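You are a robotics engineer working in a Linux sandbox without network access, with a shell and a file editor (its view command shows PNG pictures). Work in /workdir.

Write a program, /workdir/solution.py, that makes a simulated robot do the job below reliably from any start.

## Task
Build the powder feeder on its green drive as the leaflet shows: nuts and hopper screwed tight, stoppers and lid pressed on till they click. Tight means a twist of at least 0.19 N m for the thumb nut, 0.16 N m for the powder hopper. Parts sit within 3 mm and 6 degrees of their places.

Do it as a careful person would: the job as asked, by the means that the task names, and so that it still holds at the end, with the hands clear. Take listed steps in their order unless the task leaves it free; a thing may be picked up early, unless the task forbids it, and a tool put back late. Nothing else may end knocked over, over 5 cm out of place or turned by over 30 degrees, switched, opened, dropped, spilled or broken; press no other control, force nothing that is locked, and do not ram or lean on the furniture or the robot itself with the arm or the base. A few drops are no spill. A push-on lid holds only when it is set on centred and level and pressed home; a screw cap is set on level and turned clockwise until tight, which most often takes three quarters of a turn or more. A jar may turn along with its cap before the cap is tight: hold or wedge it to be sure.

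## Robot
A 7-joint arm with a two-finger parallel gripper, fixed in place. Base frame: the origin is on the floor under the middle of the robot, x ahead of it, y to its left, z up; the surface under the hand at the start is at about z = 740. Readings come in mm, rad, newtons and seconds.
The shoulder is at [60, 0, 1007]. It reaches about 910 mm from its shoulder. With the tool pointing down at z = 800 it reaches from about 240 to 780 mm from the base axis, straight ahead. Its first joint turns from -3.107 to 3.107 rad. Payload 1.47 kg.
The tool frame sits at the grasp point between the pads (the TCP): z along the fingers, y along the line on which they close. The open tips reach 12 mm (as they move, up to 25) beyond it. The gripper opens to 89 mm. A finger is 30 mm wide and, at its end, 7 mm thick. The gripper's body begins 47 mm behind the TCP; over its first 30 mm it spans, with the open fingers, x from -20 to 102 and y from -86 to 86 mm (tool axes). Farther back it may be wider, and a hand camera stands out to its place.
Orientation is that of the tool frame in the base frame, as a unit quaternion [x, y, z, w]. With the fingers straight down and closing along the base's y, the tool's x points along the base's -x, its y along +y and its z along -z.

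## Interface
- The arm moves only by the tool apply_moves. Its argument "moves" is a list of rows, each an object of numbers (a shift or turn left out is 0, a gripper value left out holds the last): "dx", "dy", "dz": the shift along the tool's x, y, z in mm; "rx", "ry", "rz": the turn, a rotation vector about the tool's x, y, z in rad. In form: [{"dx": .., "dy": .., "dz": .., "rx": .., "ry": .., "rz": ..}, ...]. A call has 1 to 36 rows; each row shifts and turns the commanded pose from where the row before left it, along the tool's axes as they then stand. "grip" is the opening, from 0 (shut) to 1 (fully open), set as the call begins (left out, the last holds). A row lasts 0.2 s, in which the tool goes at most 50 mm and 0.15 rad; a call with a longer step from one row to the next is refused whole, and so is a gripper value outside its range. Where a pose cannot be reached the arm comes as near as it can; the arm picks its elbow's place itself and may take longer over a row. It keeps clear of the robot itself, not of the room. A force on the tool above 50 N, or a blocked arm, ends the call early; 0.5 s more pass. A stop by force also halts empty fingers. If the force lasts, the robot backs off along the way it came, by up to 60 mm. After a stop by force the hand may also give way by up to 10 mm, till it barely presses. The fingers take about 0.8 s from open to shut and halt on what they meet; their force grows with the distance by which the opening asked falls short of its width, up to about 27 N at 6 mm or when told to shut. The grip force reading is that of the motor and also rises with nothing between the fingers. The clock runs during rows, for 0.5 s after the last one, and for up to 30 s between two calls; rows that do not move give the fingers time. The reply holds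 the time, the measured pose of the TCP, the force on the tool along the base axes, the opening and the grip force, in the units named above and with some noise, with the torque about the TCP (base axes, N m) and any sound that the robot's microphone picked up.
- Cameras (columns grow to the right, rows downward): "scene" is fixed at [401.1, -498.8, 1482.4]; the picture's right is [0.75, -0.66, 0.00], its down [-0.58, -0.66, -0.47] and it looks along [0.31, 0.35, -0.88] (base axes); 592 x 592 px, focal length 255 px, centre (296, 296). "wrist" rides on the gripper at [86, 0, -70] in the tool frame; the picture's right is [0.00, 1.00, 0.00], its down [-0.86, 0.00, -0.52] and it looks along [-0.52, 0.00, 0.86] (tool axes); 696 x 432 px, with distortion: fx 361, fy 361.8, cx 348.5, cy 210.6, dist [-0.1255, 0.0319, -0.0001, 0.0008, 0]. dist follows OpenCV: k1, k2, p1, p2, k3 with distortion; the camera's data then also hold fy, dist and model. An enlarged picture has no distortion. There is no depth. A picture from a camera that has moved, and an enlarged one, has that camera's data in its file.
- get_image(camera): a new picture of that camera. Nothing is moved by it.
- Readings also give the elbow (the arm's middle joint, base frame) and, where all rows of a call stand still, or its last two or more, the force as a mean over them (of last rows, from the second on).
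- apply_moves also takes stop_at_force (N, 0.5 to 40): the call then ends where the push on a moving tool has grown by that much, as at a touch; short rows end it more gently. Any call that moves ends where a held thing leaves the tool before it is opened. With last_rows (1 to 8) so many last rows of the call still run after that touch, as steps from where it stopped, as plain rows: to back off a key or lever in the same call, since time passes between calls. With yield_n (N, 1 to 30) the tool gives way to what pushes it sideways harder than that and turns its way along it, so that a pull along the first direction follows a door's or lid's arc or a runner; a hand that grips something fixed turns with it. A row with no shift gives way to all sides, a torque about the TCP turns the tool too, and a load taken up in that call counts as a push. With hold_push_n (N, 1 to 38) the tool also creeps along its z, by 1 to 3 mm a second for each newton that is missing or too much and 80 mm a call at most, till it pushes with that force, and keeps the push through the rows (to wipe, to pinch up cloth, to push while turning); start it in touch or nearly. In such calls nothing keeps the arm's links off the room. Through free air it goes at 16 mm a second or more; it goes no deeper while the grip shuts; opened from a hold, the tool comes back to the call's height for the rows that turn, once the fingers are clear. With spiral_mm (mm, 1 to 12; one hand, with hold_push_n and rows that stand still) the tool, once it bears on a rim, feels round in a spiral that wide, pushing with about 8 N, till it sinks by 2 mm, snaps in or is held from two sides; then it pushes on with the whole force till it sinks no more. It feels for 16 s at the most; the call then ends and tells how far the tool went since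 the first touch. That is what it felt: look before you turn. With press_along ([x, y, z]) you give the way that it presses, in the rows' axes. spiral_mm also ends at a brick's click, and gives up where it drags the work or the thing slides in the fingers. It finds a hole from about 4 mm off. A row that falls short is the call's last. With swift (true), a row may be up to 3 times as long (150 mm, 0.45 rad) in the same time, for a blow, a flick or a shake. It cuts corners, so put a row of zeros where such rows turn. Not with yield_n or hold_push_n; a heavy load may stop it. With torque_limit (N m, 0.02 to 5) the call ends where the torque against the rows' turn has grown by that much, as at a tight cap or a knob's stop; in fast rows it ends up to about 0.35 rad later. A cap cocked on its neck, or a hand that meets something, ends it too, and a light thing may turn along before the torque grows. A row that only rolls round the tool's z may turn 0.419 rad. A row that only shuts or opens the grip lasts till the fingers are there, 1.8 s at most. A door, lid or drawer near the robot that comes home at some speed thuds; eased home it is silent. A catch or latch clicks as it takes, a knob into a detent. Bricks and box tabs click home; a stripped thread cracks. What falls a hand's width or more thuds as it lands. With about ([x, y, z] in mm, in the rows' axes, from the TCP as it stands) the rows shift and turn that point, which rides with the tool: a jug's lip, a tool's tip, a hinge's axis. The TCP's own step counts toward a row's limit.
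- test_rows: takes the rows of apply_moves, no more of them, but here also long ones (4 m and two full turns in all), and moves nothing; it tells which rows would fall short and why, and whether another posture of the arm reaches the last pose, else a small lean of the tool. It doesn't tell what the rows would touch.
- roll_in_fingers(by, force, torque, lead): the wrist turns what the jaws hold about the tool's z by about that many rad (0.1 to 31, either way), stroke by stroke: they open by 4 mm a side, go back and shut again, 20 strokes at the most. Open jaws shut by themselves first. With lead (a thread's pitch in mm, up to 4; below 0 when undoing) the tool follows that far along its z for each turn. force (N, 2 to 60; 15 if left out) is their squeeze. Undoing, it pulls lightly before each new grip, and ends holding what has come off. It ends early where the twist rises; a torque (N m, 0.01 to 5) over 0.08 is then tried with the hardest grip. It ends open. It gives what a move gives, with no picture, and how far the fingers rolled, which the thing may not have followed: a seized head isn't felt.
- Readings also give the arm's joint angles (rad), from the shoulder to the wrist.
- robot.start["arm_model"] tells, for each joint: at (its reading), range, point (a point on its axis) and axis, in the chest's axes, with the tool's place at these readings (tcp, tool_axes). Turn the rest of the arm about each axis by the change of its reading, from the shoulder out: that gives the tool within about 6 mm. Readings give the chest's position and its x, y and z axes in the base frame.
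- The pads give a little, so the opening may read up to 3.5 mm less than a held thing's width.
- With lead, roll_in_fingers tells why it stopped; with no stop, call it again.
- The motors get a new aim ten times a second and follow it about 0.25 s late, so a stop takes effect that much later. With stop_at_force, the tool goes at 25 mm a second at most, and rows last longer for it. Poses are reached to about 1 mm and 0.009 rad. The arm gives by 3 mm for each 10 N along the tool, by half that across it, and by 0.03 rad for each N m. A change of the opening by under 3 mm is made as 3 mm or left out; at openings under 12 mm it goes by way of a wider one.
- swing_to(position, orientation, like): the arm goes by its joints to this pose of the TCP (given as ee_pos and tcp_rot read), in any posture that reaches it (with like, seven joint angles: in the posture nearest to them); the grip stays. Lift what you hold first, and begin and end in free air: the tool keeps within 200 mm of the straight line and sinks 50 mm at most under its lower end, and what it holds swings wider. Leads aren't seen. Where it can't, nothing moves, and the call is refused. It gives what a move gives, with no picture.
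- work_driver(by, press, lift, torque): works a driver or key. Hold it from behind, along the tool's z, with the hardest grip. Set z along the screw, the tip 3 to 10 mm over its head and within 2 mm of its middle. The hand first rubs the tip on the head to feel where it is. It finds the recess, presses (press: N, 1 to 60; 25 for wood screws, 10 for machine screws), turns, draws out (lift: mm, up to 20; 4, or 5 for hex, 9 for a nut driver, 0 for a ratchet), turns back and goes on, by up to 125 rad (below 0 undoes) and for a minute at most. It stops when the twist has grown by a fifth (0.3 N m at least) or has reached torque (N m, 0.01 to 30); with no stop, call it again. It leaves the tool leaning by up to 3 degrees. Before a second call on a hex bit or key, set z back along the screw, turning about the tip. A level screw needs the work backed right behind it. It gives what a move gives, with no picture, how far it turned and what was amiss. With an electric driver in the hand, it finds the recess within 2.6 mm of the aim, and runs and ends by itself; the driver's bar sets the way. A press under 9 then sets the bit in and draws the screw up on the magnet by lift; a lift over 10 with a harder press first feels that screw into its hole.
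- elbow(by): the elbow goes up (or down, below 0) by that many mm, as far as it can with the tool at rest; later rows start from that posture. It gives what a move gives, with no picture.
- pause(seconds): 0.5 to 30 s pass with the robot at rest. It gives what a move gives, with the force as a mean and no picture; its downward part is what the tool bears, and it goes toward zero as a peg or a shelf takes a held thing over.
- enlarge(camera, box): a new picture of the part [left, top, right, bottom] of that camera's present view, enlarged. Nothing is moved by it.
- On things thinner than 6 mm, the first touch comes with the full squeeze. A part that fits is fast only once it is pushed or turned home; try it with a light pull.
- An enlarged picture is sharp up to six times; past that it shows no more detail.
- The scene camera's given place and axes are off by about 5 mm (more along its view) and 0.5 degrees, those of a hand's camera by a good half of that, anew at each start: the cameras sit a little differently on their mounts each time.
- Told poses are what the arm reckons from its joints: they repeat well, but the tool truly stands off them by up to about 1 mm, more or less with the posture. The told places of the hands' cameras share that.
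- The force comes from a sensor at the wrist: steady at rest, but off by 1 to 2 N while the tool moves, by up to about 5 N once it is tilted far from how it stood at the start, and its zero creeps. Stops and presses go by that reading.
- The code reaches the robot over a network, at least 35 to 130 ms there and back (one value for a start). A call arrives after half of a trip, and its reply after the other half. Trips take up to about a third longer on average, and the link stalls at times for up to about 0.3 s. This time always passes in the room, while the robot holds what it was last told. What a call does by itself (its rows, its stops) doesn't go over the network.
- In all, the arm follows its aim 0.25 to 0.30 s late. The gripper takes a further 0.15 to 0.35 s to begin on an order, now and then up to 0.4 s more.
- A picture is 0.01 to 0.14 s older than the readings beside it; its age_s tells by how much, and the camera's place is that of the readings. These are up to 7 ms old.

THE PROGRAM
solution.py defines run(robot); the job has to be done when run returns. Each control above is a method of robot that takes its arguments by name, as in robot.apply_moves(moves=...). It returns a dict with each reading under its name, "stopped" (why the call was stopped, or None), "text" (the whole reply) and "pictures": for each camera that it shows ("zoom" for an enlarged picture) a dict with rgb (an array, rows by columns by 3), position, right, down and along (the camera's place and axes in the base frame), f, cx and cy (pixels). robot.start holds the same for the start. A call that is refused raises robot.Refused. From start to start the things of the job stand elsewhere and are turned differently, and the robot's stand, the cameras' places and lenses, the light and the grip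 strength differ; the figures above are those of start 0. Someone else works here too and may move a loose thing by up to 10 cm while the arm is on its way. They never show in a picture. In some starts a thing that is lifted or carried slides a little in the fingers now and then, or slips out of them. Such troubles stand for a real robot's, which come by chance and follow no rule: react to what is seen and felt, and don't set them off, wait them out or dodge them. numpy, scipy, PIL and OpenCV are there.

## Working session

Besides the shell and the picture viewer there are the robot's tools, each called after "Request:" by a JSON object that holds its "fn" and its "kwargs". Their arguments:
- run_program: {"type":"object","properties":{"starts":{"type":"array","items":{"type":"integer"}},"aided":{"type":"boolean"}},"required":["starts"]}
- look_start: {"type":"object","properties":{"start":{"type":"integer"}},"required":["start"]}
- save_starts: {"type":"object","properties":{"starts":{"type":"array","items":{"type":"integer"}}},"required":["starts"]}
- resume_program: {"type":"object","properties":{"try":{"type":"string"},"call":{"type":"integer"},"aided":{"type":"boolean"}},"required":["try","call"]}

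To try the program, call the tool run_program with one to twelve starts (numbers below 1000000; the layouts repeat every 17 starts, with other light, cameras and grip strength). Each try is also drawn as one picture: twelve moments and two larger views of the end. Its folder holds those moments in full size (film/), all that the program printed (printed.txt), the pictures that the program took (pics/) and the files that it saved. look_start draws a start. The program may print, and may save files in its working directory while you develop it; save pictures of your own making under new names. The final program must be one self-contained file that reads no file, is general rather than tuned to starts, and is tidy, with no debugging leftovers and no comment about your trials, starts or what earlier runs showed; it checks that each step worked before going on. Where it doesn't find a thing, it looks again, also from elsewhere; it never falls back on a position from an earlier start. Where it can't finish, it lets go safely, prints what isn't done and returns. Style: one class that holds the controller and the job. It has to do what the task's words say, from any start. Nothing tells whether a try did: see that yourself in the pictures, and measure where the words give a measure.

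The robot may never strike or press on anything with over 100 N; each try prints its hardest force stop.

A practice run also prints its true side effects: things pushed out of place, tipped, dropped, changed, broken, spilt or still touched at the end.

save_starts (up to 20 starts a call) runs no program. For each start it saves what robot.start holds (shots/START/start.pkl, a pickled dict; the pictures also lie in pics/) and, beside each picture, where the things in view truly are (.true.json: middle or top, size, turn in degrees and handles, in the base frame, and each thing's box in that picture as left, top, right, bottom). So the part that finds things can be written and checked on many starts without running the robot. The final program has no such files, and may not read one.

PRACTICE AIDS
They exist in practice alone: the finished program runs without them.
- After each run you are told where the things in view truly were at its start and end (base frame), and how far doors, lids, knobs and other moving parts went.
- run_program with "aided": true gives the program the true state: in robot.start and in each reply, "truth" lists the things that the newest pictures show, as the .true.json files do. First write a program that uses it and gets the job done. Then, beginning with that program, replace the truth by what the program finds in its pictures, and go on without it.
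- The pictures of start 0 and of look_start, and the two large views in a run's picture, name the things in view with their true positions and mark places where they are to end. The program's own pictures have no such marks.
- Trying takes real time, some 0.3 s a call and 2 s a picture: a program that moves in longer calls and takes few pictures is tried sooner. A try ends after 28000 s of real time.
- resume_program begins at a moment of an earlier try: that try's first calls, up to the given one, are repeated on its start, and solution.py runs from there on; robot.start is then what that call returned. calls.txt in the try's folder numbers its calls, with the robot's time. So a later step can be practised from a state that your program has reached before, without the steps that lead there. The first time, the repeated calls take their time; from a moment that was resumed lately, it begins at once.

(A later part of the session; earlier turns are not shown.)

```bash
cd /workdir; cat dev/main.py
```

```text
"""Builds the powder feeder on its green drive, in the order of the leaflet.

Lengths are in mm. A pose is a 4 x 4 matrix; a part's frame has its origin in the
middle of its underside and z up along its axis.
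"""
from contextlib import suppress
from itertools import product
from types import SimpleNamespace as Record

import cv2
import numpy as np
from scipy import ndimage
from scipy.optimize import least_squares
from scipy.spatial import KDTree
from scipy.spatial.transform import Rotation

UP = np.array([0.0, 0.0, 1.0])
BENCH = 740.0
LOOKOUT = BENCH + 330
WITHIN_REACH = ((310, 980), (-560, 560))
EASY_SLACK, EASY_BEND = 9.0, 18.0
FULL_GAP = 88.8
FINGER_HALF_WIDTH = 15.5
LARGE = 60.0


# ---------------------------------------------------------------- geometry

def unit(v):
    return np.asarray(v, float) / (np.linalg.norm(v, axis=-1, keepdims=True) + 1e-12)


def shift(x=0.0, y=0.0, z=0.0):
    pose = np.eye(4)
    pose[:3, 3] = x, y, z
    return pose


def turn(x=0.0, y=0.0, z=0.0):
    """The pose that turns by a rotation vector, in degrees."""
    pose = np.eye(4)
    pose[:3, :3] = Rotation.from_rotvec([x, y, z], degrees=True).as_matrix()
    return pose


def nudge(six):
    return shift(*six[:3]) @ turn(*six[3:])


def apply(pose, points):
    return np.asarray(points, float) @ pose[:3, :3].T + pose[:3, 3]


def apply_each(poses, points):
    return points @ poses[:, :3, :3].transpose(0, 2, 1) + poses[:, None, :3, 3]


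def inverse(pose):
    return np.linalg.inv(pose)


def heading_of(v):
    return np.degrees(np.arctan2(v[1], v[0]))


def wrap(degrees):
    return (degrees + 180) % 360 - 180


def angle_between(a, b):
    return np.degrees(np.arccos(np.clip(unit(a) @ unit(b), -1, 1)))


def turn_between(a, b):
    return np.degrees(Rotation.from_matrix(a[:3, :3].T @ b[:3, :3]).magnitude())


def tilt_of(pose):
    return angle_between(pose[:3, 2], UP)


def downward(heading, lean=0.0):
    """Fingers down with the camera toward the heading, the tips leaning that way too."""
    return turn(z=heading) @ turn(y=-lean) @ turn(x=180)


HOME = shift(560, 0, LOOKOUT) @ downward(0, 10)


def between(a, b, share):
    spin = Rotation.from_matrix(a[:3, :3].T @ b[:3, :3]).as_rotvec(degrees=True)
    pose = a @ turn(*(spin * share))
    pose[:3, 3] += share * (b[:3, 3] - a[:3, 3])
    return pose


def circle(x, y, radius, z, spacing=1.2):
    """Points and tangents of a level circle."""
    count = int(np.clip(2 * np.pi * radius / spacing, 16, 120))
    a = (np.arange(count) + 0.5) * 2 * np.pi / count
    c, s = np.cos(a), np.sin(a)
    return np.c_[x + radius * c, y + radius * s, np.full(count, z)], np.c_[-s, c, 0 * a]


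def segment(a, b, spacing=1.5):
    """Points and tangents of a straight edge."""
    a, b = np.array(a, float), np.array(b, float)
    count = int(np.clip(np.linalg.norm(b - a) / spacing, 2, 40))
    share = (np.arange(count)[:, None] + 0.5) / count
    return a + share * (b - a), np.tile(unit(b - a), (count, 1))


def rectangle(x0, x1, y0, y1, z, spacing=1.5):
    corners = [(x0, y0, z), (x1, y0, z), (x1, y1, z), (x0, y1, z)]
    return [segment(corners[i - 1], corners[i], spacing) for i in range(4)]


def plate(x0, x1, y0, y1, z):
    return [segment((x, y0, z), (x, y1, z), 4) for x in np.linspace(x0, x1, (x1 - x0) // 4)]


# ---------------------------------------------------------------- the parts

def band(radius, low, top, slant=90):
    """Where the pads take a part: by a band of that radius, closing at that slant to its axis.

    A part that is taken askew may twist in the fingers, so it counts as held down to a small gap.
    """
    across, along = np.sin(np.radians(slant)), np.cos(np.radians(slant))
    width, askew = 2 * radius * across + (top - low) * along, 0 < slant < 90
    return Record(radius=radius, low=low, top=top, across=across, along=along, askew=askew, width=width,
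                  least=2.5 if askew else width - 3.8)


def anyhow(radius, height):
    """Holds for a small part that lies too near something to be taken properly."""
    return [band(radius, 0, height, slant) for slant in range(0, 90, 15)]


def shape(name, section, face, holds=(), marks=(), bulk=(), period=0, reversible=False):
    """A turned part.

    section: the (radius, height) corners of its cross-section.
    face: the height of its telling level face, then its coloured rings (colour, radii, x, y).
    holds: the band by which it is fitted, then any by which it can be shifted when that is out of reach.
    marks: further edges that show on it; bulk: further edges that stand in the way.
    period: the turn about its axis after which it looks the same again; 0 if it is round.
    reversible: whether it is the same either way up.
    """
    section = np.array(section, float)
    solid = np.zeros((int(section[:, 1].max() * 10) + 3, int(section[:, 0].max() * 10) + 3), np.uint8)
    cv2.fillPoly(solid, [np.round(section * 10).astype(np.int32) + (0, 1)], 1)
    solid = ndimage.binary_erosion(solid, np.ones((3, 3)), border_value=1)
    shell = [edge[0] for edge in bulk]
    for a, b in zip(section, np.roll(section, -1, 0)):
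        for radius, z in np.linspace(a, b, int(np.linalg.norm(b - a) / 10) + 1, endpoint=False):
            shell.append(circle(0, 0, radius, z, 6)[0])
    shell, (radius, height) = np.vstack(shell), section.max(0)
    return Record(name=name, face=face, section=section, solid=solid, holds=holds, period=period,
                  keyed=period >= 180, reversible=reversible, radius=radius, height=height,
                  edges=[circle(0, 0, r, z) for r, z in section if r > 0] + list(marks), shell=shell,
                  size=2 * np.linalg.norm(shell - height / 2 * UP, axis=1).max(),
                  stands=shell[shell[:, 2] < 1.5, 0].max() > height / 6, lies=height > shell[:, 0].max())


def washer_section(bore, radius):
    return [(bore, .5), (bore + .5, 0), (radius - .4, 0), (radius, .4),
            (radius, 3.6), (radius - .4, 4), (bore + .5, 4), (bore, 3.5)]


def fin_edges():
    for angle in range(0, 360, 60):
        for y in (-1.55, 1.55):
            yield segment(*apply(turn(z=angle), [(5, y, 56.6), (21.4, y, 56.6)]), 2.5)


DRIVE_HEIGHT = 40.0
TRAY_HEIGHT, PEG_HEIGHT = 22.0, 8.0
PLATTER_TOP = 4.0
STUD_Y, STUD_TOP = 61.0, 54.0
COVER_THICKNESS = 8.0
NECK_X = 16.0
STIRRER_PLAY = 3.5
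NUT_TWIST, HOPPER_TWIST, FIRM_TWIST = 0.19, 0.16, 0.3
SHOE_HOLES = {'black': (-42, -17), 'white': (-42, 17)}
STOPPER_HOLES = {'red': (-53, -58), 'blue': (-53, 58)}
STUD_HOLES = [(-NECK_X, STUD_Y), (-NECK_X, -STUD_Y)]

DRIVE = shape(
    'drive', [(0, .5), (41, .5), (41, 1.8), (39.5, 4), (5, 4), (5, 22.1), (3.8, 23.6), (0, 23.6)],
    face=(2, ('metal', 8, 37, 0, 0), *[('green', 0, 12, x, y) for x in (-38, 38) for y in (-63, 63)]),
    marks=[circle(0, y, r, z, .4) for y in (STUD_Y, -STUD_Y) for r, z in ((2, STUD_TOP), (3, 52.5))],
    bulk=plate(-56, 56, -81, 81, 0) + plate(-12, 12, -103, 103, 8 - DRIVE_HEIGHT)
    + [segment((0, y, 0), (0, y, STUD_TOP + 3), 4) for y in (STUD_Y, -STUD_Y)], period=180)
THRUST_WASHER = shape('white thrust washer', washer_section(5.3, 15.95),
                      face=(4, ('white', 7, 14, 0, 0)), holds=[band(16, -4, 4)], reversible=True)
BRASS_WASHER = shape('brass washer', washer_section(3.4, 9),
                     face=(4, ('brass', 4, 8, 0, 0)), holds=[band(9, -4, 4)], reversible=True)
DISC = shape(
    'metering disc',
    [(5.35, 0), (37.3, 0), (37.3, 3.8), (36.5, 4.6), (9.6, 5.2), (9.6, 14.25), (9, 14.85), (5.35, 14.85)],
    face=(4, ('brass', 14, 34, 0, 0)), holds=[band(9.6, 6, 15.4), band(37.3, -4, 4)])
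RING = shape('chamber ring', [(41.6, .5), (49, .5), (49, 25.6), (42.5, 26), (41.7, 24.6)],
             face=(26, ('blue', 43, 48, 0, 0)), holds=[band(4.7, 15.5, 26)], reversible=True)
COVER = shape(
    'chamber cover', [(8, 8), (15, 8), (15, 23), (14.1, 24), (8.8, 24), (8, 23.1)],
    face=(8, *[('metal', 0, 20, 10, y) for y in (-50, 50)],
          *[(colour, 3, 9, *at) for colour, at in STOPPER_HOLES.items()]),
    marks=rectangle(-67, 35, -76, 76, 8)
    + [circle(*at, 3.5, 8, .6) for at in STUD_HOLES]
    + [circle(*at, r, 8) for at in SHOE_HOLES.values() for r in (6.5, 12)]
    + [circle(*at, r, 8) for at in STOPPER_HOLES.values() for r in (3.5, 9)],
    bulk=plate(-67, 35, -76, 76, 8) + rectangle(-67, 35, -76, 76, 0, 6),
    holds=[band(15, 10, 24)], period=360)
NUT = shape(
    'thumb nut',
    [(3.35, .8), (4.15, 0), (6.5, 0), (7, .5), (7, 7.05), (12, 7.05), (12.4, 7.45),
     (12.4, 16.6), (12, 17), (4.15, 17), (3.35, 16.2)],
    face=(17, ('metal', 5, 11, 0, 0)), holds=[band(12.5, 9.5, 17), *anyhow(12.5, 17)])
SHOES = {colour: shape(
    f'{colour} shoe', [(0, 0), (4.6, 0), (5.9, 1.3), (5.9, 19.6), (9, 19.6), (9, 34.4), (8.4, 35), (0, 35)],
    face=(35, (colour, 0, 7, 0, 0)), holds=[band(9, 24, 35), *anyhow(9, 35)])
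    for colour in SHOE_HOLES}
STOPPERS = {colour: shape(
    f'{colour} stopper',
    [(0, 0), (1, 0), (2.9, 2), (2.9, 8.5), (4.5, 8.5), (4.5, 14.3), (6.9, 14.3), (6.9, 27.5), (6.4, 28), (0, 28)],
    face=(28, (colour, 0, 5, 0, 0)), holds=[band(7, 16, 28), *anyhow(7, 28)])
    for colour in STOPPER_HOLES}
HOPPER = shape(
    'powder hopper',
    [(15.5, 0), (19.15, 0), (19.15, 18.55), (26.95, 36.75), (26.95, 49.4), (26.95, 79.3), (26.95, 96),
     (23.9, 96), (23.9, 37), (8, 16), (8, 14), (15.5, 14)],
    face=(96, ('metal', 0, 26, 0, 0)), holds=[band(27, 74, 96), band(27, 38, 60)])
STIRRER = shape(
    'stirrer',
    [(0, 57), (3, 57), (3, 78.2), (6, 78.2), (6, 101.5), (5.5, 102), (0, 102)],
    face=(102, ('red', 0, 5, 0, 0)), marks=fin_edges(),
    bulk=[circle(0, 0, r, z, 6) for r, z in ((3, 0), (7, 6), (3, 20), (22, 34), (22, 45), (22, 57))],
    holds=[band(6, 86, 102), band(22, 34, 57, slant=85)], period=60)
LID = shape(
    'hopper lid', [(0, 1), (29.8, 1), (29.8, 13.2), (28.8, 14.2), (12, 14.2), (12, 33), (11, 34), (0, 34)],
    face=(14, ('black', 0, 27, 0, 0)), holds=[band(12, 18, 34), band(29.8, 1, 14)])


# The plainest things come first: what stands where they do cannot be another part.
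KIT = [DRIVE, COVER, RING, DISC, HOPPER, LID, STIRRER, THRUST_WASHER, SHOES['white'], *STOPPERS.values(),
       BRASS_WASHER, BRASS_WASHER, NUT, NUT, SHOES['black']]


def middle_of(kind, pose):
    return apply(pose, (0, 0, kind.height / 2))


def lying_at(kind, spot, heading, tilt=90.0):
    """The pose of a part that rests on a spot, with its top tilted toward the heading."""
    pose = turn(z=heading) @ turn(y=tilt) @ shift(z=-kind.height / 2)
    return shift(*spot) @ shift(z=-apply(pose, kind.shell)[:, 2].min()) @ pose


def is_seated(kind, pose, seat):
    turned = turn_between(pose, seat) if kind.keyed else tilt_of(pose)
    return turned < 5 and np.linalg.norm(middle_of(kind, pose) - middle_of(kind, seat)) < max(2.5, kind.height / 24)


def outline(kind, eye):
    """The edges of a part that show from the eye, as points and tangents in its frame."""
    edges = list(kind.edges)
    toward, away = np.arctan2(eye[1], eye[0]), np.hypot(eye[0], eye[1])
    for (r0, z0), (r1, z1) in zip(kind.section, np.roll(kind.section, -1, 0)):
        if z1 - z0 > 3:
            grazing = (r0 + (eye[2] - z0) * (r1 - r0) / (z1 - z0)) / max(away, 1e-6)
            for a in toward + np.arccos(grazing) * np.array([1, -1]) if abs(grazing) < 1 else ():
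                c, s = np.cos(a), np.sin(a)
                edges.append(segment((r0 * c, r0 * s, z0), (r1 * c, r1 * s, z1), 1.0))
    points, tangents = (np.vstack(column) for column in zip(*edges))
    steps = np.r_[0.2:2:0.2, 2:110:1.0]
    rays = points[:, None] + unit(eye - points)[:, None] * steps[:, None]
    rows = np.clip(np.round(rays[..., 2] * 10) + 1, 0, kind.solid.shape[0] - 1).astype(int)
    columns = np.minimum(np.hypot(rays[..., 0], rays[..., 1]) * 10 + .5, kind.solid.shape[1] - 1)
    shown = ~kind.solid[rows, columns.astype(int)].any(1)
    return points[shown], tangents[shown]


# ---------------------------------------------------------------- the hand

def tip_reach(gap):
    """How far the fingertips stand beyond the TCP."""
    return np.interp(gap, [0, 8, 26, 36, 53, 74, 88.8], [23.9, 24.4, 24.5, 23.8, 21.8, 17, 11.9])


def hand_boxes(gap):
    """The fingers and the gripper's body as boxes (low corner, high corner) in the tool frame."""
    g, tip = gap / 2, tip_reach(gap)
    finger = np.array([
        [(-16, g, tip - 42), (16, g + 8, tip + .3)],
        [(-10, g, tip - 42), (10, g + 14, tip - 9)],
        [(-15, g - 2, tip - 70), (15, g + 22, tip - 38)],
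        [(-9, g + 10, tip - 95), (9, 57 + .35 * gap, tip - 52)]])
    other = np.sort(finger * (1, -1, 1), axis=1)
    body = np.array([
        [(-26, -53, -150), (26, 53, -47)], [(-38, -50, -285), (38, 50, -95)],
        [(-58, -16, -122), (-30, 16, -84)], [(35, -6, -132), (80, 6, -88)],
        [(74, -15, -103), (111, 15, -65)]])
    return np.concatenate([finger, other, body])


def lowest_tip(pose, gap):
    """The lowest corner of the fingertips."""
    corners = apply(pose, [(x, y, tip_reach(gap)) for x in (-FINGER_HALF_WIDTH, FINGER_HALF_WIDTH)
                           for y in (-gap / 2 - 7, gap / 2 + 7)])
    return corners[:, 2].min()


def behind_fingers(view, points):
    """Which points the fingers hide from the hand camera."""
    to_tool = inverse(view.tool)
    eye = apply(to_tool, view.pose[:3, 3])
    rays = (apply(to_tool, points) - eye)[..., None, None, :]
    share = (hand_boxes(view.gap - 1.6)[:8] - eye) / np.where(np.abs(rays) < 1e-6, 1e-6, rays)
    enter, leave = share.min(-2).max(-1), share.max(-2).min(-1)
    return ((enter < leave) & (enter < 1) & (leave > 0)).any(-1)


# ---------------------------------------------------------------- pictures

def camera_pose(picture):
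    pose = shift(*picture['position'])
    axes = np.array([picture['right'], picture['down'], picture['along']], float).T
    pose[:3, :3] = Rotation.from_matrix(axes).as_matrix()
    return pose


def project(view, points):
    local = (np.asarray(points, float) - view.pose[:3, 3]) @ view.pose[:3, :3]
    depth = np.maximum(local[..., 2], 1)
    x, y = local[..., 0] / depth, local[..., 1] / depth
    if view.dist is not None:
        k1, k2, p1, p2 = view.dist[:4]
        r2 = x * x + y * y
        gain = 1 + k1 * r2 + k2 * r2 * r2
        x, y = (x * gain + 2 * p1 * x * y + p2 * (r2 + 2 * x * x),
                y * gain + p1 * (r2 + 2 * y * y) + 2 * p2 * x * y)
    return np.stack([view.cx + view.fx * x, view.cy + view.fy * y], -1)


def in_picture(view, pixels, margin=0):
    size = np.array(view.rgb.shape[1::-1])
    return ((pixels >= margin) & (pixels <= size - 1 - margin)).all(-1)


def sample(image, pixels):
    flat = pixels.reshape(-1, 2).astype(np.float32)
    padded = np.vstack([flat, np.zeros((-len(flat) % 1024, 2), np.float32)]).reshape(-1, 1024, 2)
    values = cv2.remap(image, padded, None, cv2.INTER_LINEAR, borderValue=0)
    return values.reshape(-1, *image.shape[2:])[:len(flat)].reshape(pixels.shape[:-1] + image.shape[2:])
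< truncated lines 356-1501 >
...ip = self.seen
        self.held, self.hold, self.clicks = thing, grasp.hold, 0
        thing.misses, thing.failed = [], []
        self.follow([shift(z=self.rise(kind)) @ self.goal], step=8, rest=2)
        return grasp.goal

    def plan_place(self, goal):
        place = self.best_place(self.held.kind, self.hold, self.grip, goal, self.obstacles())
        if place is None:
            raise LookupError(f'the hand cannot bring the {self.held.kind.name} to its place with this grip')
        return place.pose

    def lower(self, place, force, slack=1.0):
        """Feels its way down to a tool pose, on past chamfers. Gives how far above it the tool stays."""
        left = self.tool()[2, 3] - place[2, 3]
        for _ in range(5):
            before = left
            touched = self.feel_down(left + 2.5, force)
            left = self.tool()[2, 3] - place[2, 3]
            if not touched or left < slack or before - left < 0.7:
                break
        return left

    def hover_over(self, goal, height):
        """The tool's pose at a goal, and its pose with the held part that high over the goal's entry."""
        place = self.plan_place(goal)
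        return place, shift(z=goal.entry + height - (place @ self.grip - goal.pose)[2, 3]) @ place

    def put(self, goal):
        """Lowers the held part onto its seat."""
        self.travel(self.hover_over(goal, 14)[1])
        for spiral in (2.5, 2.5, 4, 4):
            self.has_slid()
            place, above = self.hover_over(goal, 3)
            self.note('place', place[:3, 3], heading_of(place[:3, 0]), angle_between(place[:3, 2], -UP), (place @ self.grip - goal.pose)[2, 3])
            self.settle(above)
            left = self.lower(place, 5)
            if left > 3 and not self.has_slid():
                self.note('blocked', left, (self.tool() @ self.grip - goal.pose)[:3, 3])
                self.follow([], rest=10, hold_push_n=6, spiral_mm=spiral, press_along=(-self.goal[2, :3]).tolist())
                self.goal = self.tool()
                left = self.lower(place, 5)
            self.note('short by', left, (self.tool() @ self.grip - goal.pose)[:3, 3])
            if left <= 3 or (self.tool() @ self.grip - goal.pose)[2, 3] < 2:
                return
            self.follow([shift(z=(above - self.tool())[2, 3] + 6) @ self.goal], step=4, rest=3)
        raise LookupError(f'the {self.held.kind.name} does not go into its place')

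    def release(self):
        """Opens the fingers a little and draws them up off the part."""
        thing, self.held = self.held, None
        thing.pose = self.tool() @ self.grip
        self.set_gap(self.hold.width + 7)
        self.follow([self.hover(thing, self.goal)], step=10, rest=3)

    def set_down(self, goal):
        """Sets the held part down, by feel, at a goal that is not its seat."""
        thing = self.held
        self.travel(self.hover_over(goal, 14)[1])
        self.has_slid()
        place, above = self.hover_over(goal, 0)
        self.settle(above)
        self.lower(place, 5)
        self.release()
        thing.pose, thing.upset = goal.pose, thing.upset or tilt_of(goal.pose) > 1

    def put_away(self):
        """Sets the held part down on the bench, or where it came from, or else on what is beneath it."""
        thing = self.held
        for goal in self.resting_places(thing) + [Record(pose=thing.pose, entry=self.rise(thing.kind) - 10)]:
            with suppress(LookupError):
                if self.held:
                    self.set_down(goal)
        if self.held:
            self.feel_down(self.goal[2, 3] - BENCH, 5, step=3)
            self.release()
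            thing.upset = True

    def free_hand(self):
        """Sets down whatever is held, draws the hand up and undoes any awkward posture of the arm."""
        self.goal = self.tool()
        if self.held:
            self.put_away()
        self.set_gap(min(self.gap() + 8, FULL_GAP))
        self.follow([self.eased(shift(z=50) @ self.goal)], step=15)
        self.raise_elbow()
        roll, _, twist, bend = self.state['joint angles'][2:6]
        if abs(roll) > 1.2 or abs(twist) > 2.2 or bend < 0:
            raised = self.eased(shift(z=LOOKOUT - self.goal[2, 3]) @ self.goal)
            self.follow([raised, shift(*(HOME - raised)[:3, 3]) @ raised], step=25)
            self.swing_home()

    def shows_near(self, thing, goal):
        """Looks whether a part that has just left the fingers near its seat has stayed there."""
        if thing.pose is None or thing.misses or thing.failed or np.linalg.norm((thing.pose - goal.pose)[:2, 3]) > 15:
            return False
        thing.pose = goal.pose
        return self.inspect(thing)

    def fit(self, kind, seat, entry, rest=0.0):
        """Fetches a part and sets it on its seat, which it first meets at the entry's height.

        It comes to rest that high over the seat. Gives the thing.
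        """
        thing = next(thing for thing in self.things if thing.kind is kind and not thing.fitted)
        goal, in_doubt = Record(pose=seat @ shift(z=rest), entry=entry, aside=False), False
        for attempt in range(20):
            try:
                if in_doubt:
                    self.free_hand()
                    if not self.shows_near(thing, goal):
                        self.locate(self.look_round((0, -6, 4)[attempt % 3]))
                    elif is_seated(kind, thing.pose, goal.pose):
                        break
                    in_doubt = False
                if thing.pose is None:
                    thing.upset = True
                    raise LookupError(f'the {kind.name} was not found')
                self.examine(thing, goal)
                if self.make_room(thing, goal):
                    continue
                reached = self.pick(thing, [goal] + self.resting_places(thing))
                if reached.aside:
                    self.set_down(reached)
                    continue
                self.put(goal)
                self.release()
                thing.upset = True
                height = self.height_over(kind, seat, rest)
                if abs(height - rest) > 3.2:
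                    raise LookupError(f'the {kind.name} does not seem to sit right')
                thing.pose = seat @ shift(z=height)
                break
            except LookupError as mishap:
                print(f'Looking again: {mishap}.')
                self.note('MISHAP', mishap)
                in_doubt = True
        else:
            raise RuntimeError(f'the {kind.name} could not be fitted')
        thing.pose, thing.fitted = seat @ shift(z=(thing.pose - seat)[2, 3] if rest else 0), True
        return thing

    # ------------------------------------------------------------ pressing and screwing

    def press_home(self, thing, seat):
        """Presses a part down with the shut fingertips until it clicks."""
        kind = thing.kind
        top = apply(seat, (0, 0, kind.height))
        poses = [(abs(heading) / 10, shift(*top) @ downward(self.bearing(top) + heading) @ shift(z=-tip_reach(0)))
                 for heading in range(-90, 91, 15)]
        press = self.cheapest(poses, 0, self.obstacles(thing), 30)
        if press is None:
            raise RuntimeError(f'the fingers cannot get at the {kind.name}')
        # The arm gives outward under load, so a push that is to go straight down aims a little inward.
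        push = 0.15 * unit((self.shoulder - top) * (1, 1, 0)) - UP
        for _ in range(3):
            self.travel(shift(z=20) @ press.pose, 0)
            self.settle(shift(z=7) @ press.pose, 0.8)
            earlier = self.clicks
            self.feel_down(10, 4)
            for depth in (10, 4, 4, 4, 4, 4):
                if depth > 4 or self.clicks == earlier and self.state['wrist_force'][2] < 33:
                    self.follow([shift(*(depth * push)) @ self.goal], step=1.5, rest=1)
            self.follow([shift(z=30) @ press.pose], step=10, rest=3)
            with suppress(LookupError):
                if self.height_over(kind, seat, 0) < (2 if self.clicks else 0.3):
                    thing.pose = seat
                    return
        raise RuntimeError(f'the {kind.name} did not click home')

    def straddle(self, thing):
        """Sets the open fingers upright round a part on its thread."""
        hold = thing.kind.holds[0]
        pose = (shift(*apply(thing.pose, (0, 0, hold.low - 3))) @ downward(self.bearing(thing.pose[:3, 3]))
                @ shift(z=-tip_reach(hold.width)))
        if np.linalg.norm((pose - self.tool())[:3, 3]) > 8:
            above = hold.top - hold.low + 15
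            self.travel(shift(z=above) @ pose, hold.width + 14)
            self.feel_down(above, 8, step=4)
        else:
            self.goal = self.tool()
            self.follow(self.crossing(self.goal, pose), step=5)
        self.settle(pose, 0.6)

    def unwind(self):
        """Rolls the open hand back to the middle of its range, and raises the elbow again."""
        self.goal = self.tool()
        wound = np.degrees(self.state['joint angles'][6])
        self.follow([self.goal @ turn(z=-wound * share) for share in (0.5, 1)], swivel=16)
        self.raise_elbow()

    def let_be(self, thing):
        """Draws the open fingers up off a part on its thread."""
        self.follow([shift(z=thing.kind.height - thing.kind.holds[0].low + 20) @ self.goal], step=10)

    def left_to_go(self, thing, seat):
        """Straddles a part on its thread and measures how far it stands above its seat."""
        self.straddle(thing)
        try:
            height = self.height_over(thing.kind, seat, (thing.pose - seat)[2, 3])
        except LookupError:
            self.let_be(thing)
            if not self.inspect(thing) or np.linalg.norm((thing.pose - seat)[:2, 3]) > 3:
                raise
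            height = (thing.pose - seat)[2, 3]
            thing.pose = seat @ shift(z=height)
            self.straddle(thing)
        thing.pose = seat @ shift(z=height)
        return height

    def run_down(self, thing, seat, lead, short=0.0):
        """Rolls a part down its thread till it is snug, or about that much short of its seat."""
        kind, snug = thing.kind, False
        for _ in range(9):
            height = self.left_to_go(thing, seat)
            if height < 1.2 and (snug or short):
                self.let_be(thing)
                return
            if snug:
                raise RuntimeError(f'the {kind.name} jams on its thread')
            angle = float(min(2 * np.pi * max(height - short, 0) / lead + (0 if short else 5), 30))
            self.command('roll_in_fingers', by=angle, force=15, torque=0.1 if short else 0.25, lead=lead)
            snug = 'rose to the torque' in self.state['text'] or height < 0.3
            thing.pose = seat @ shift(z=max(height - self.state['fingers rolled'] * lead / (2 * np.pi), 0))
            self.unwind()
        raise RuntimeError(f'the {kind.name} does not go down its thread')

    def tighten(self, thing, needed, stride):
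        """Twists a snug part on slowly, by strides in degrees, till it stands more than the needed twist.

        A quick roll meets more drag than the part holds at rest, so the twist is read between strides.
        """
        for _ in range(4):
            self.straddle(thing)
            zero, twists = self.state['moment'][2], np.zeros(0)
            self.set_gap(0)
            while len(twists) < 36 and (twists > FIRM_TWIST).sum() < 2:
                self.follow([self.goal @ turn(z=stride)], swivel=0.4)
                twists = np.append(twists, self.state['moment'][2] - zero)
            self.note('twists', thing.kind.name, twists)
            self.set_gap(thing.kind.holds[0].width + 14)
            self.unwind()
            if (twists[-12:] > 1.2 * needed).sum() >= 2:
                self.let_be(thing)
                return
        raise RuntimeError(f'the {thing.kind.name} does not get tight')

    # ------------------------------------------------------------ the job

    def build_chamber(self):
        drive = self.drive.pose
        self.fit(THRUST_WASHER, drive @ shift(z=PLATTER_TOP), entry=20)
        self.fit(DISC, drive @ shift(z=PLATTER_TOP + THRUST_WASHER.height), entry=16)
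        self.fit(RING, drive, entry=14)
        self.fit(COVER, drive @ shift(NECK_X, 0, RING.height), entry=28)

    def bolt_cover(self):
        """One nut tightened alone would lever the cover up, so both are run down first and tightened by turns."""
        seats = [self.drive.pose @ shift(0, y, RING.height + COVER_THICKNESS) for y in (STUD_Y, -STUD_Y)]
        for seat in seats:
            self.fit(BRASS_WASHER, seat, entry=20)
        seats, nuts = [seat @ shift(z=BRASS_WASHER.height) for seat in seats], []
        for seat, short in zip(seats, (0.8, 0.0)):
            nuts.append(self.fit(NUT, seat, entry=10, rest=6.4))
            self.run_down(nuts[-1], seat, lead=1.0, short=short)
        self.run_down(nuts[0], seats[0], lead=1.0)
        for nut in nuts + nuts[:1]:
            self.tighten(nut, NUT_TWIST, stride=4.0)
        cover = self.things[1]
        planned = cover.pose
        if not self.measure(cover) or np.linalg.norm((cover.pose - planned)[:3, 3]) > 2.5:
            cover.pose = planned
        cover.pose[2, 3] = planned[2, 3]

    def plug_cover(self):
        cover = self.things[1].pose
        for colour, hole in SHOE_HOLES.items():
            self.fit(SHOES[colour], cover @ shift(*hole, COVER_THICKNESS - 19), entry=19)
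        for colour, hole in STOPPER_HOLES.items():
            seat = cover @ shift(*hole, 0.5)
            self.press_home(self.fit(STOPPERS[colour], seat, entry=8, rest=1.8), seat)

    def mount_hopper(self):
        seat = self.things[1].pose @ shift(z=COVER_THICKNESS + 2)
        hopper = self.fit(HOPPER, seat, entry=12, rest=3.3)
        self.run_down(hopper, seat, lead=2.0)
        self.tighten(hopper, HOPPER_TWIST, stride=0.6)
        self.fit(STIRRER, seat @ shift(z=14), entry=84)
        self.press_home(self.fit(LID, seat @ shift(z=88), entry=29, rest=1.3), seat @ shift(z=88))

    def run(self):
        stages = [('finding the kit', self.survey),
                  ('thrust washer, disc, ring and cover', self.build_chamber),
                  ('brass washers and thumb nuts', self.bolt_cover),
                  ('shoes and stoppers', self.plug_cover),
                  ('hopper, stirrer and lid', self.mount_hopper)]
        try:
            while stages:
                stages[0][1]()
                self.note('STAGE', stages.pop(0)[0])
            print('The feeder is built.')
        except (RuntimeError, LookupError, ValueError, self.robot.Refused) as reason:
            print(f'Stopped: {reason}. Not done: ' + '; '.join(name for name, _ in stages) + '.')
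        with suppress(LookupError, self.robot.Refused):
            self.free_hand()
            self.travel(HOME, FULL_GAP)


def run(robot):
    FeederBuilder(robot).run()
```

```bash
cd /workdir; for d in runs/045_start*; do echo == $d; grep -A3 -E "^ *[0-9. ]*twists" $d/log.txt | cut -c1-200 | head -24; done; grep -h heard runs/045*/log.txt | sort | uniq -c | sort -rn | head
```

```text
== runs/045_start300
twists thumb nut [0.12 0.15 0.17 0.2  0.26 0.24 0.24 0.15 0.2  0.25 0.19 0.16 0.11 0.12 0.26 0.35 0.27 0.23 0.17 0.13 0.04 0.16 0.34]
  pic v0276
TRUE thumb nut [650. -19. 826.] tilt 0 yaw 15.0
TRUE powder hopper [ 636. -399.  788.] tilt 0 yaw -69.0
--
twists thumb nut [0.13 0.11 0.1  0.13 0.26 0.28 0.21 0.22 0.14 0.14 0.09 0.09 0.22 0.27 0.24 0.21 0.17 0.14 0.12 0.01 0.18 0.26 0.24 0.2  0.21 0.18 0.12 0.07 0.12 0.24 0.23 0.22 0.22 0.16 0.15 0.09]
  pic v0320
TRUE thumb nut [650. -19. 826.] tilt 0 yaw 15.0
TRUE thumb nut [ 650. -141.  826.] tilt 0 yaw -88.0
--
twists thumb nut [0.3  0.28 0.21 0.17 0.12 0.03 0.17 0.33 0.31]
  pic v0338
TRUE thumb nut [650. -19. 826.] tilt 0 yaw 15.0
TRUE thumb nut [ 650. -141.  826.] tilt 0 yaw -88.0
--
twists powder hopper [0.26 0.27 0.28 0.3  0.3  0.29 0.31 0.31]
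  pic v0486
TRUE thumb nut [650. -19. 826.] tilt 0 yaw 15.0
TRUE thumb nut [ 650. -141.  826.] tilt 0 yaw -88.0
== runs/045_start304
twists thumb nut [0.12 0.1  0.09 0.11 0.13 0.2  0.16 0.23 0.2  0.23 0.27 0.2  0.22 0.24 0.23 0.16 0.13 0.07 0.13 0.16 0.2  0.21 0.23 0.19 0.17 0.17 0.14 0.1  0.13 0.19 0.31 0.27 0.19 0.18 0.2  0.18]
  pic v0289
TRUE thumb nut [ 650. -141.  826.] tilt 0 yaw 22.0
TRUE thumb nut [650. -19. 826.] tilt 0 yaw -52.0
--
twists thumb nut [0.1  0.09 0.16 0.19 0.21 0.18 0.27 0.18 0.22 0.17 0.17 0.14 0.1  0.05 0.15 0.21 0.24 0.22 0.2  0.19 0.16 0.15 0.08 0.05 0.14 0.21 0.26 0.17 0.19 0.2  0.14 0.14 0.1  0.11 0.2  0.27]
  pic v0333
TRUE thumb nut [ 650. -141.  826.] tilt 0 yaw -18.0
TRUE thumb nut [650. -19. 826.] tilt 0 yaw -52.0
--
twists thumb nut [0.14 0.22 0.3  0.22 0.25 0.22 0.15 0.14 0.07 0.15 0.25 0.26 0.22 0.19 0.18 0.14 0.1  0.02 0.16 0.24 0.26 0.23 0.21 0.15 0.13 0.08 0.09 0.19 0.28 0.19 0.2  0.21 0.15 0.1  0.03 0.16]
  pic v0380
TRUE thumb nut [ 650. -141.  826.] tilt 0 yaw -18.0
TRUE thumb nut [650. -19. 826.] tilt 0 yaw -71.0
--
twists thumb nut [0.25 0.21 0.17 0.15 0.12 0.08 0.22 0.24 0.23 0.25 0.2  0.18 0.12 0.05 0.18 0.28 0.29 0.25 0.22 0.19 0.14 0.1  0.13 0.27 0.28 0.24 0.23 0.2  0.15 0.1  0.08 0.22 0.28 0.25 0.23 0.18]
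  pic v0424
TRUE thumb nut [ 650. -141.  826.] tilt 0 yaw -18.0
TRUE thumb nut [650. -19. 826.] tilt 0 yaw -86.0
--
twists powder hopper [0.27 0.3  0.27 0.3  0.3  0.29 0.3  0.31 0.29 0.3  0.3  0.31]
  pic v0576
TRUE thumb nut [ 650. -141.  826.] tilt 0 yaw -18.0
TRUE thumb nut [650. -19. 826.] tilt 0 yaw -86.0
== runs/045_start305
twists thumb nut [0.15 0.2  0.13 0.16 0.1  0.1  0.16 0.14 0.32 0.27 0.23 0.18 0.12 0.07 0.19 0.34]
  pic v0312
TRUE thumb nut [650. -19. 826.] tilt 0 yaw 13.0
TRUE thumb nut [ 650. -141.  826.] tilt 0 yaw -56.0
--
twists thumb nut [0.28 0.31 0.23 0.21 0.19 0.13 0.05 0.15 0.21 0.28 0.27 0.23 0.21 0.16 0.12 0.11 0.23 0.29 0.31]
  pic v0339
TRUE thumb nut [650. -19. 826.] tilt 0 yaw 13.0
TRUE thumb nut [ 650. -141.  826.] tilt 0 yaw -67.0
--
twists thumb nut [0.36 0.29 0.25 0.17 0.15 0.1  0.14 0.28 0.32]
  pic v0356
TRUE thumb nut [650. -19. 826.] tilt 0 yaw 13.0
TRUE thumb nut [ 650. -141.  826.] tilt 0 yaw -67.0
--
twists powder hopper [0.26 0.28 0.29 0.3  0.3  0.3  0.28 0.3  0.3  0.29 0.29 0.3  0.29 0.27 0.42 0.49]
  pic v0548
TRUE thumb nut [650. -19. 826.] tilt 0 yaw 14.0
TRUE thumb nut [ 650. -141.  826.] tilt 0 yaw -67.0
== runs/045_start311
twists thumb nut [0.13 0.09 0.1  0.16 0.13 0.18 0.29 0.31 0.27 0.22 0.17 0.12 0.14 0.27 0.35]
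  pic v0272
TRUE thumb nut [650. -19. 826.] tilt 0 yaw 49.0
TRUE powder hopper [ 634. -417.  788.] tilt 0 yaw -109.0
--
twists thumb nut [0.36 0.25 0.23 0.17 0.18 0.12 0.08 0.19 0.25 0.27 0.24 0.2  0.19 0.16 0.08 0.15 0.25 0.29 0.25 0.22 0.18 0.17 0.11 0.13 0.22 0.31]
  pic v0309
TRUE thumb nut [ 650. -141.  826.] tilt 0 yaw -98.0
TRUE thumb nut [650. -19. 826.] tilt 0 yaw 49.0
--
twists thumb nut [0.3  0.24 0.17 0.15 0.04 0.2  0.36 0.32]
  pic v0326
TRUE thumb nut [ 650. -141.  826.] tilt 0 yaw -98.0
TRUE thumb nut [650. -19. 826.] tilt 0 yaw 49.0
--
twists powder hopper [0.25 0.29 0.27 0.3  0.3  0.29 0.3  0.3  0.3  0.29 0.3  0.29 0.28 0.37 0.71]
  pic v0478
TRUE thumb nut [ 650. -141.  826.] tilt 0 yaw -98.0
TRUE thumb nut [650. -19. 826.] tilt 0 yaw 49.0
== runs/045_start312
twists thumb nut [0.16 0.18 0.18 0.19 0.22 0.36 0.26 0.21 0.19 0.13 0.02 0.18 0.33]
  pic v0267
TRUE thumb nut [ 650. -141.  826.] tilt 0 yaw -88.0
TRUE thumb nut [650. -19. 826.] tilt 0 yaw 55.0
--
twists thumb nut [0.25 0.25 0.16 0.22 0.17 0.12 0.03 0.18 0.25 0.24 0.23 0.21 0.18 0.14 0.1  0.15 0.23 0.28 0.26 0.21 0.18 0.15 0.09 0.1  0.23 0.28 0.25 0.25 0.19 0.17 0.11 0.08 0.22 0.26 0.27 0.25]
  pic v0311
TRUE thumb nut [ 650. -141.  826.] tilt 0 yaw -102.0
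TRUE thumb nut [650. -19. 826.] tilt 0 yaw 55.0
--
twists thumb nut [0.21 0.16 0.12 0.11 0.2  0.35 0.28 0.23 0.17 0.14 0.05 0.16 0.32]
  pic v0332
TRUE thumb nut [ 650. -141.  826.] tilt 0 yaw -102.0
TRUE thumb nut [650. -19. 826.] tilt 0 yaw 55.0
--
twists powder hopper [0.25 0.29 0.28 0.29 0.3  0.31 0.28 0.31]
  pic v0521
TRUE thumb nut [ 650. -141.  826.] tilt 0 yaw -102.0
TRUE thumb nut [650. -19. 826.] tilt 0 yaw 55.0
== runs/045_start313
twists thumb nut [0.15 0.37 0.27 0.21 0.19 0.13 0.05 0.11 0.26 0.3 ]
  pic v0258
TRUE thumb nut [650. -19. 826.] tilt 0 yaw 70.0
TRUE thumb nut [ 650. -141.  826.] tilt 0 yaw -94.0
--
twists thumb nut [0.15 0.24 0.34 0.29 0.25 0.18 0.16 0.11 0.11 0.18 0.32]
  pic v0277
TRUE thumb nut [650. -19. 826.] tilt 0 yaw 70.0
TRUE thumb nut [ 650. -141.  826.] tilt 0 yaw -98.0
--
twists thumb nut [0.22 0.37 0.26 0.23 0.16 0.14 0.05 0.15 0.3  0.29 0.26 0.21 0.16 0.11 0.08 0.21 0.36]
  pic v0302
TRUE thumb nut [650. -19. 826.] tilt 0 yaw 70.0
TRUE thumb nut [ 650. -141.  826.] tilt 0 yaw -98.0
--
twists powder hopper [0.28 0.31 0.3  0.3  0.31]
  pic v0444
TRUE thumb nut [650. -19. 826.] tilt 0 yaw 70.0
TRUE thumb nut [ 650. -141.  826.] tilt 0 yaw -98.0
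== runs/045_start314
twists thumb nut [0.24 0.21 0.13 0.1  0.07 0.2  0.31 0.28 0.24 0.21 0.13 0.09 0.16 0.3  0.31]
  pic v0270
TRUE thumb nut [650. -19. 826.] tilt 0 yaw 80.0
TRUE thumb nut [ 650. -141.  826.] tilt 0 yaw -76.0
--
twists thumb nut [0.19 0.12 0.11 0.16 0.26 0.28 0.26 0.25 0.21 0.12 0.05 0.1  0.16 0.34 0.27 0.24 0.21 0.18 0.11 0.08 0.19 0.31]
  pic v0300
TRUE thumb nut [650. -19. 826.] tilt 0 yaw 80.0
TRUE thumb nut [ 650. -141.  826.] tilt 0 yaw -83.0
--
twists thumb nut [0.28 0.22 0.16 0.12 0.01 0.21 0.33 0.28 0.23 0.18 0.16 0.1  0.14 0.25 0.32]
  pic v0323
TRUE thumb nut [650. -19. 826.] tilt 0 yaw 80.0
TRUE thumb nut [ 650. -141.  826.] tilt 0 yaw -83.0
--
twists powder hopper [0.29 0.31 0.29 0.31]
  pic v0469
TRUE thumb nut [650. -19. 826.] tilt 0 yaw 80.0
TRUE thumb nut [ 650. -141.  826.] tilt 0 yaw -83.0
== runs/045_start315
twists thumb nut [0.08 0.11 0.17 0.22 0.17 0.19 0.33 0.27 0.21 0.18 0.13 0.05 0.18 0.33]
  pic v0274
TRUE thumb nut [650. -19. 826.] tilt 0 yaw 51.0
TRUE thumb nut [ 650. -141.  826.] tilt 0 yaw -82.0
--
twists thumb nut [0.22 0.23 0.17 0.12 0.07 0.17 0.27 0.28 0.19 0.22 0.18 0.16 0.11 0.09 0.23 0.33 0.28 0.23 0.17 0.13 0.1  0.06 0.2  0.22 0.25 0.24 0.21 0.16 0.11 0.03 0.19 0.29 0.27 0.24 0.17 0.18]
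  pic v0318
TRUE thumb nut [650. -19. 826.] tilt 0 yaw 51.0
TRUE thumb nut [ 650. -141.  826.] tilt 0 yaw -95.0
--
twists thumb nut [0.26 0.21 0.16 0.1  0.11 0.23 0.36 0.28 0.22 0.19 0.15 0.06 0.18 0.31]
  pic v0340
TRUE thumb nut [650. -19. 826.] tilt 0 yaw 51.0
TRUE thumb nut [ 650. -141.  826.] tilt 0 yaw -95.0
--
twists powder hopper [0.24 0.3  0.28 0.29 0.3  0.29 0.3  0.3  0.3  0.29 0.31 0.3  0.34]
  pic v0490
TRUE thumb nut [650. -19. 826.] tilt 0 yaw 51.0
TRUE thumb nut [ 650. -141.  826.] tilt 0 yaw -95.0
      1   #625  {'moves': 8} t 1553.5 [665.9 -80.3 962.3] F [-1.6  1.2 10.9] Mz 0.01 gap 0.0 q3/7 -0.04 -0.01 heard: snap
      1   #604  {'moves': 8} t 1550.0 [666.1 -80.1 961.9] F [-3.4  0.8 12.9] Mz 0.03 gap 0.0 q3/7 -0.06 -0.02 heard: snap
      1   #563  {'moves': 4, 'grip': 0.35} t 1437.5 [665.4 -80.  948.6] F [-0.5  0.3  0.2] Mz 0.0 gap 30.4 q3/7 -0.04 -0.11 mean force: [-0.88, 0.19, 0.93] | heard: snap
      1   #542  {'moves': 4} t 1323.7 [666.1 -80.5 961.8] F [-3.7 -0.5 16.5] Mz 0.03 gap 0.0 q3/7 -0.05 -0.02 heard: snap
      1   #537  {'moves': 8} t 1361.7 [666.2 -81.1 961.9] F [-0.8 -0.9 11.9] Mz 0.04 gap 0.0 q3/7 -0.05 -0.02 heard: snap
      1   #528  {'moves': 4} t 1318.7 [666.5 -80.9 962.1] F [-3.   0.1 15.4] Mz 0.03 gap 0.0 q3/7 -0.03 -0.01 heard: snap
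      1   #526  {'moves': 4} t 1317.3 [614.4 -21.4 858.3] F [-5.8  1.5 19.3] Mz -0.02 gap 0.0 q3/7 -0.13 0.74 heard: snap
      1   #513  {'moves': 4, 'grip': 0.35} t 1327.0 [663.  -79.3 949.6] F [-0.2  0.4 -0.7] Mz -0.03 gap 30.5 q3/7 -0.02 -0.18 mean force: [-0.43, 0.3, 0.25] | heard: snap
      1   #497  {'moves': 4} t 1270.4 [ 612.6 -137.7  858.7] F [-6.1  2.2 23.5] Mz 0.02 gap 0.0 q3/7 -0.11 -0.04 heard: snap
      1   #485  {'moves': 4, 'grip': 0.35} t 1251.2 [664.3 -80.4 948.5] F [-1.  -0.5  0.3] Mz 0.04 gap 31.0 q3/7 -0.02 -0.19 mean force: [-1.19, -0.38, 1.16] | heard: snap
```

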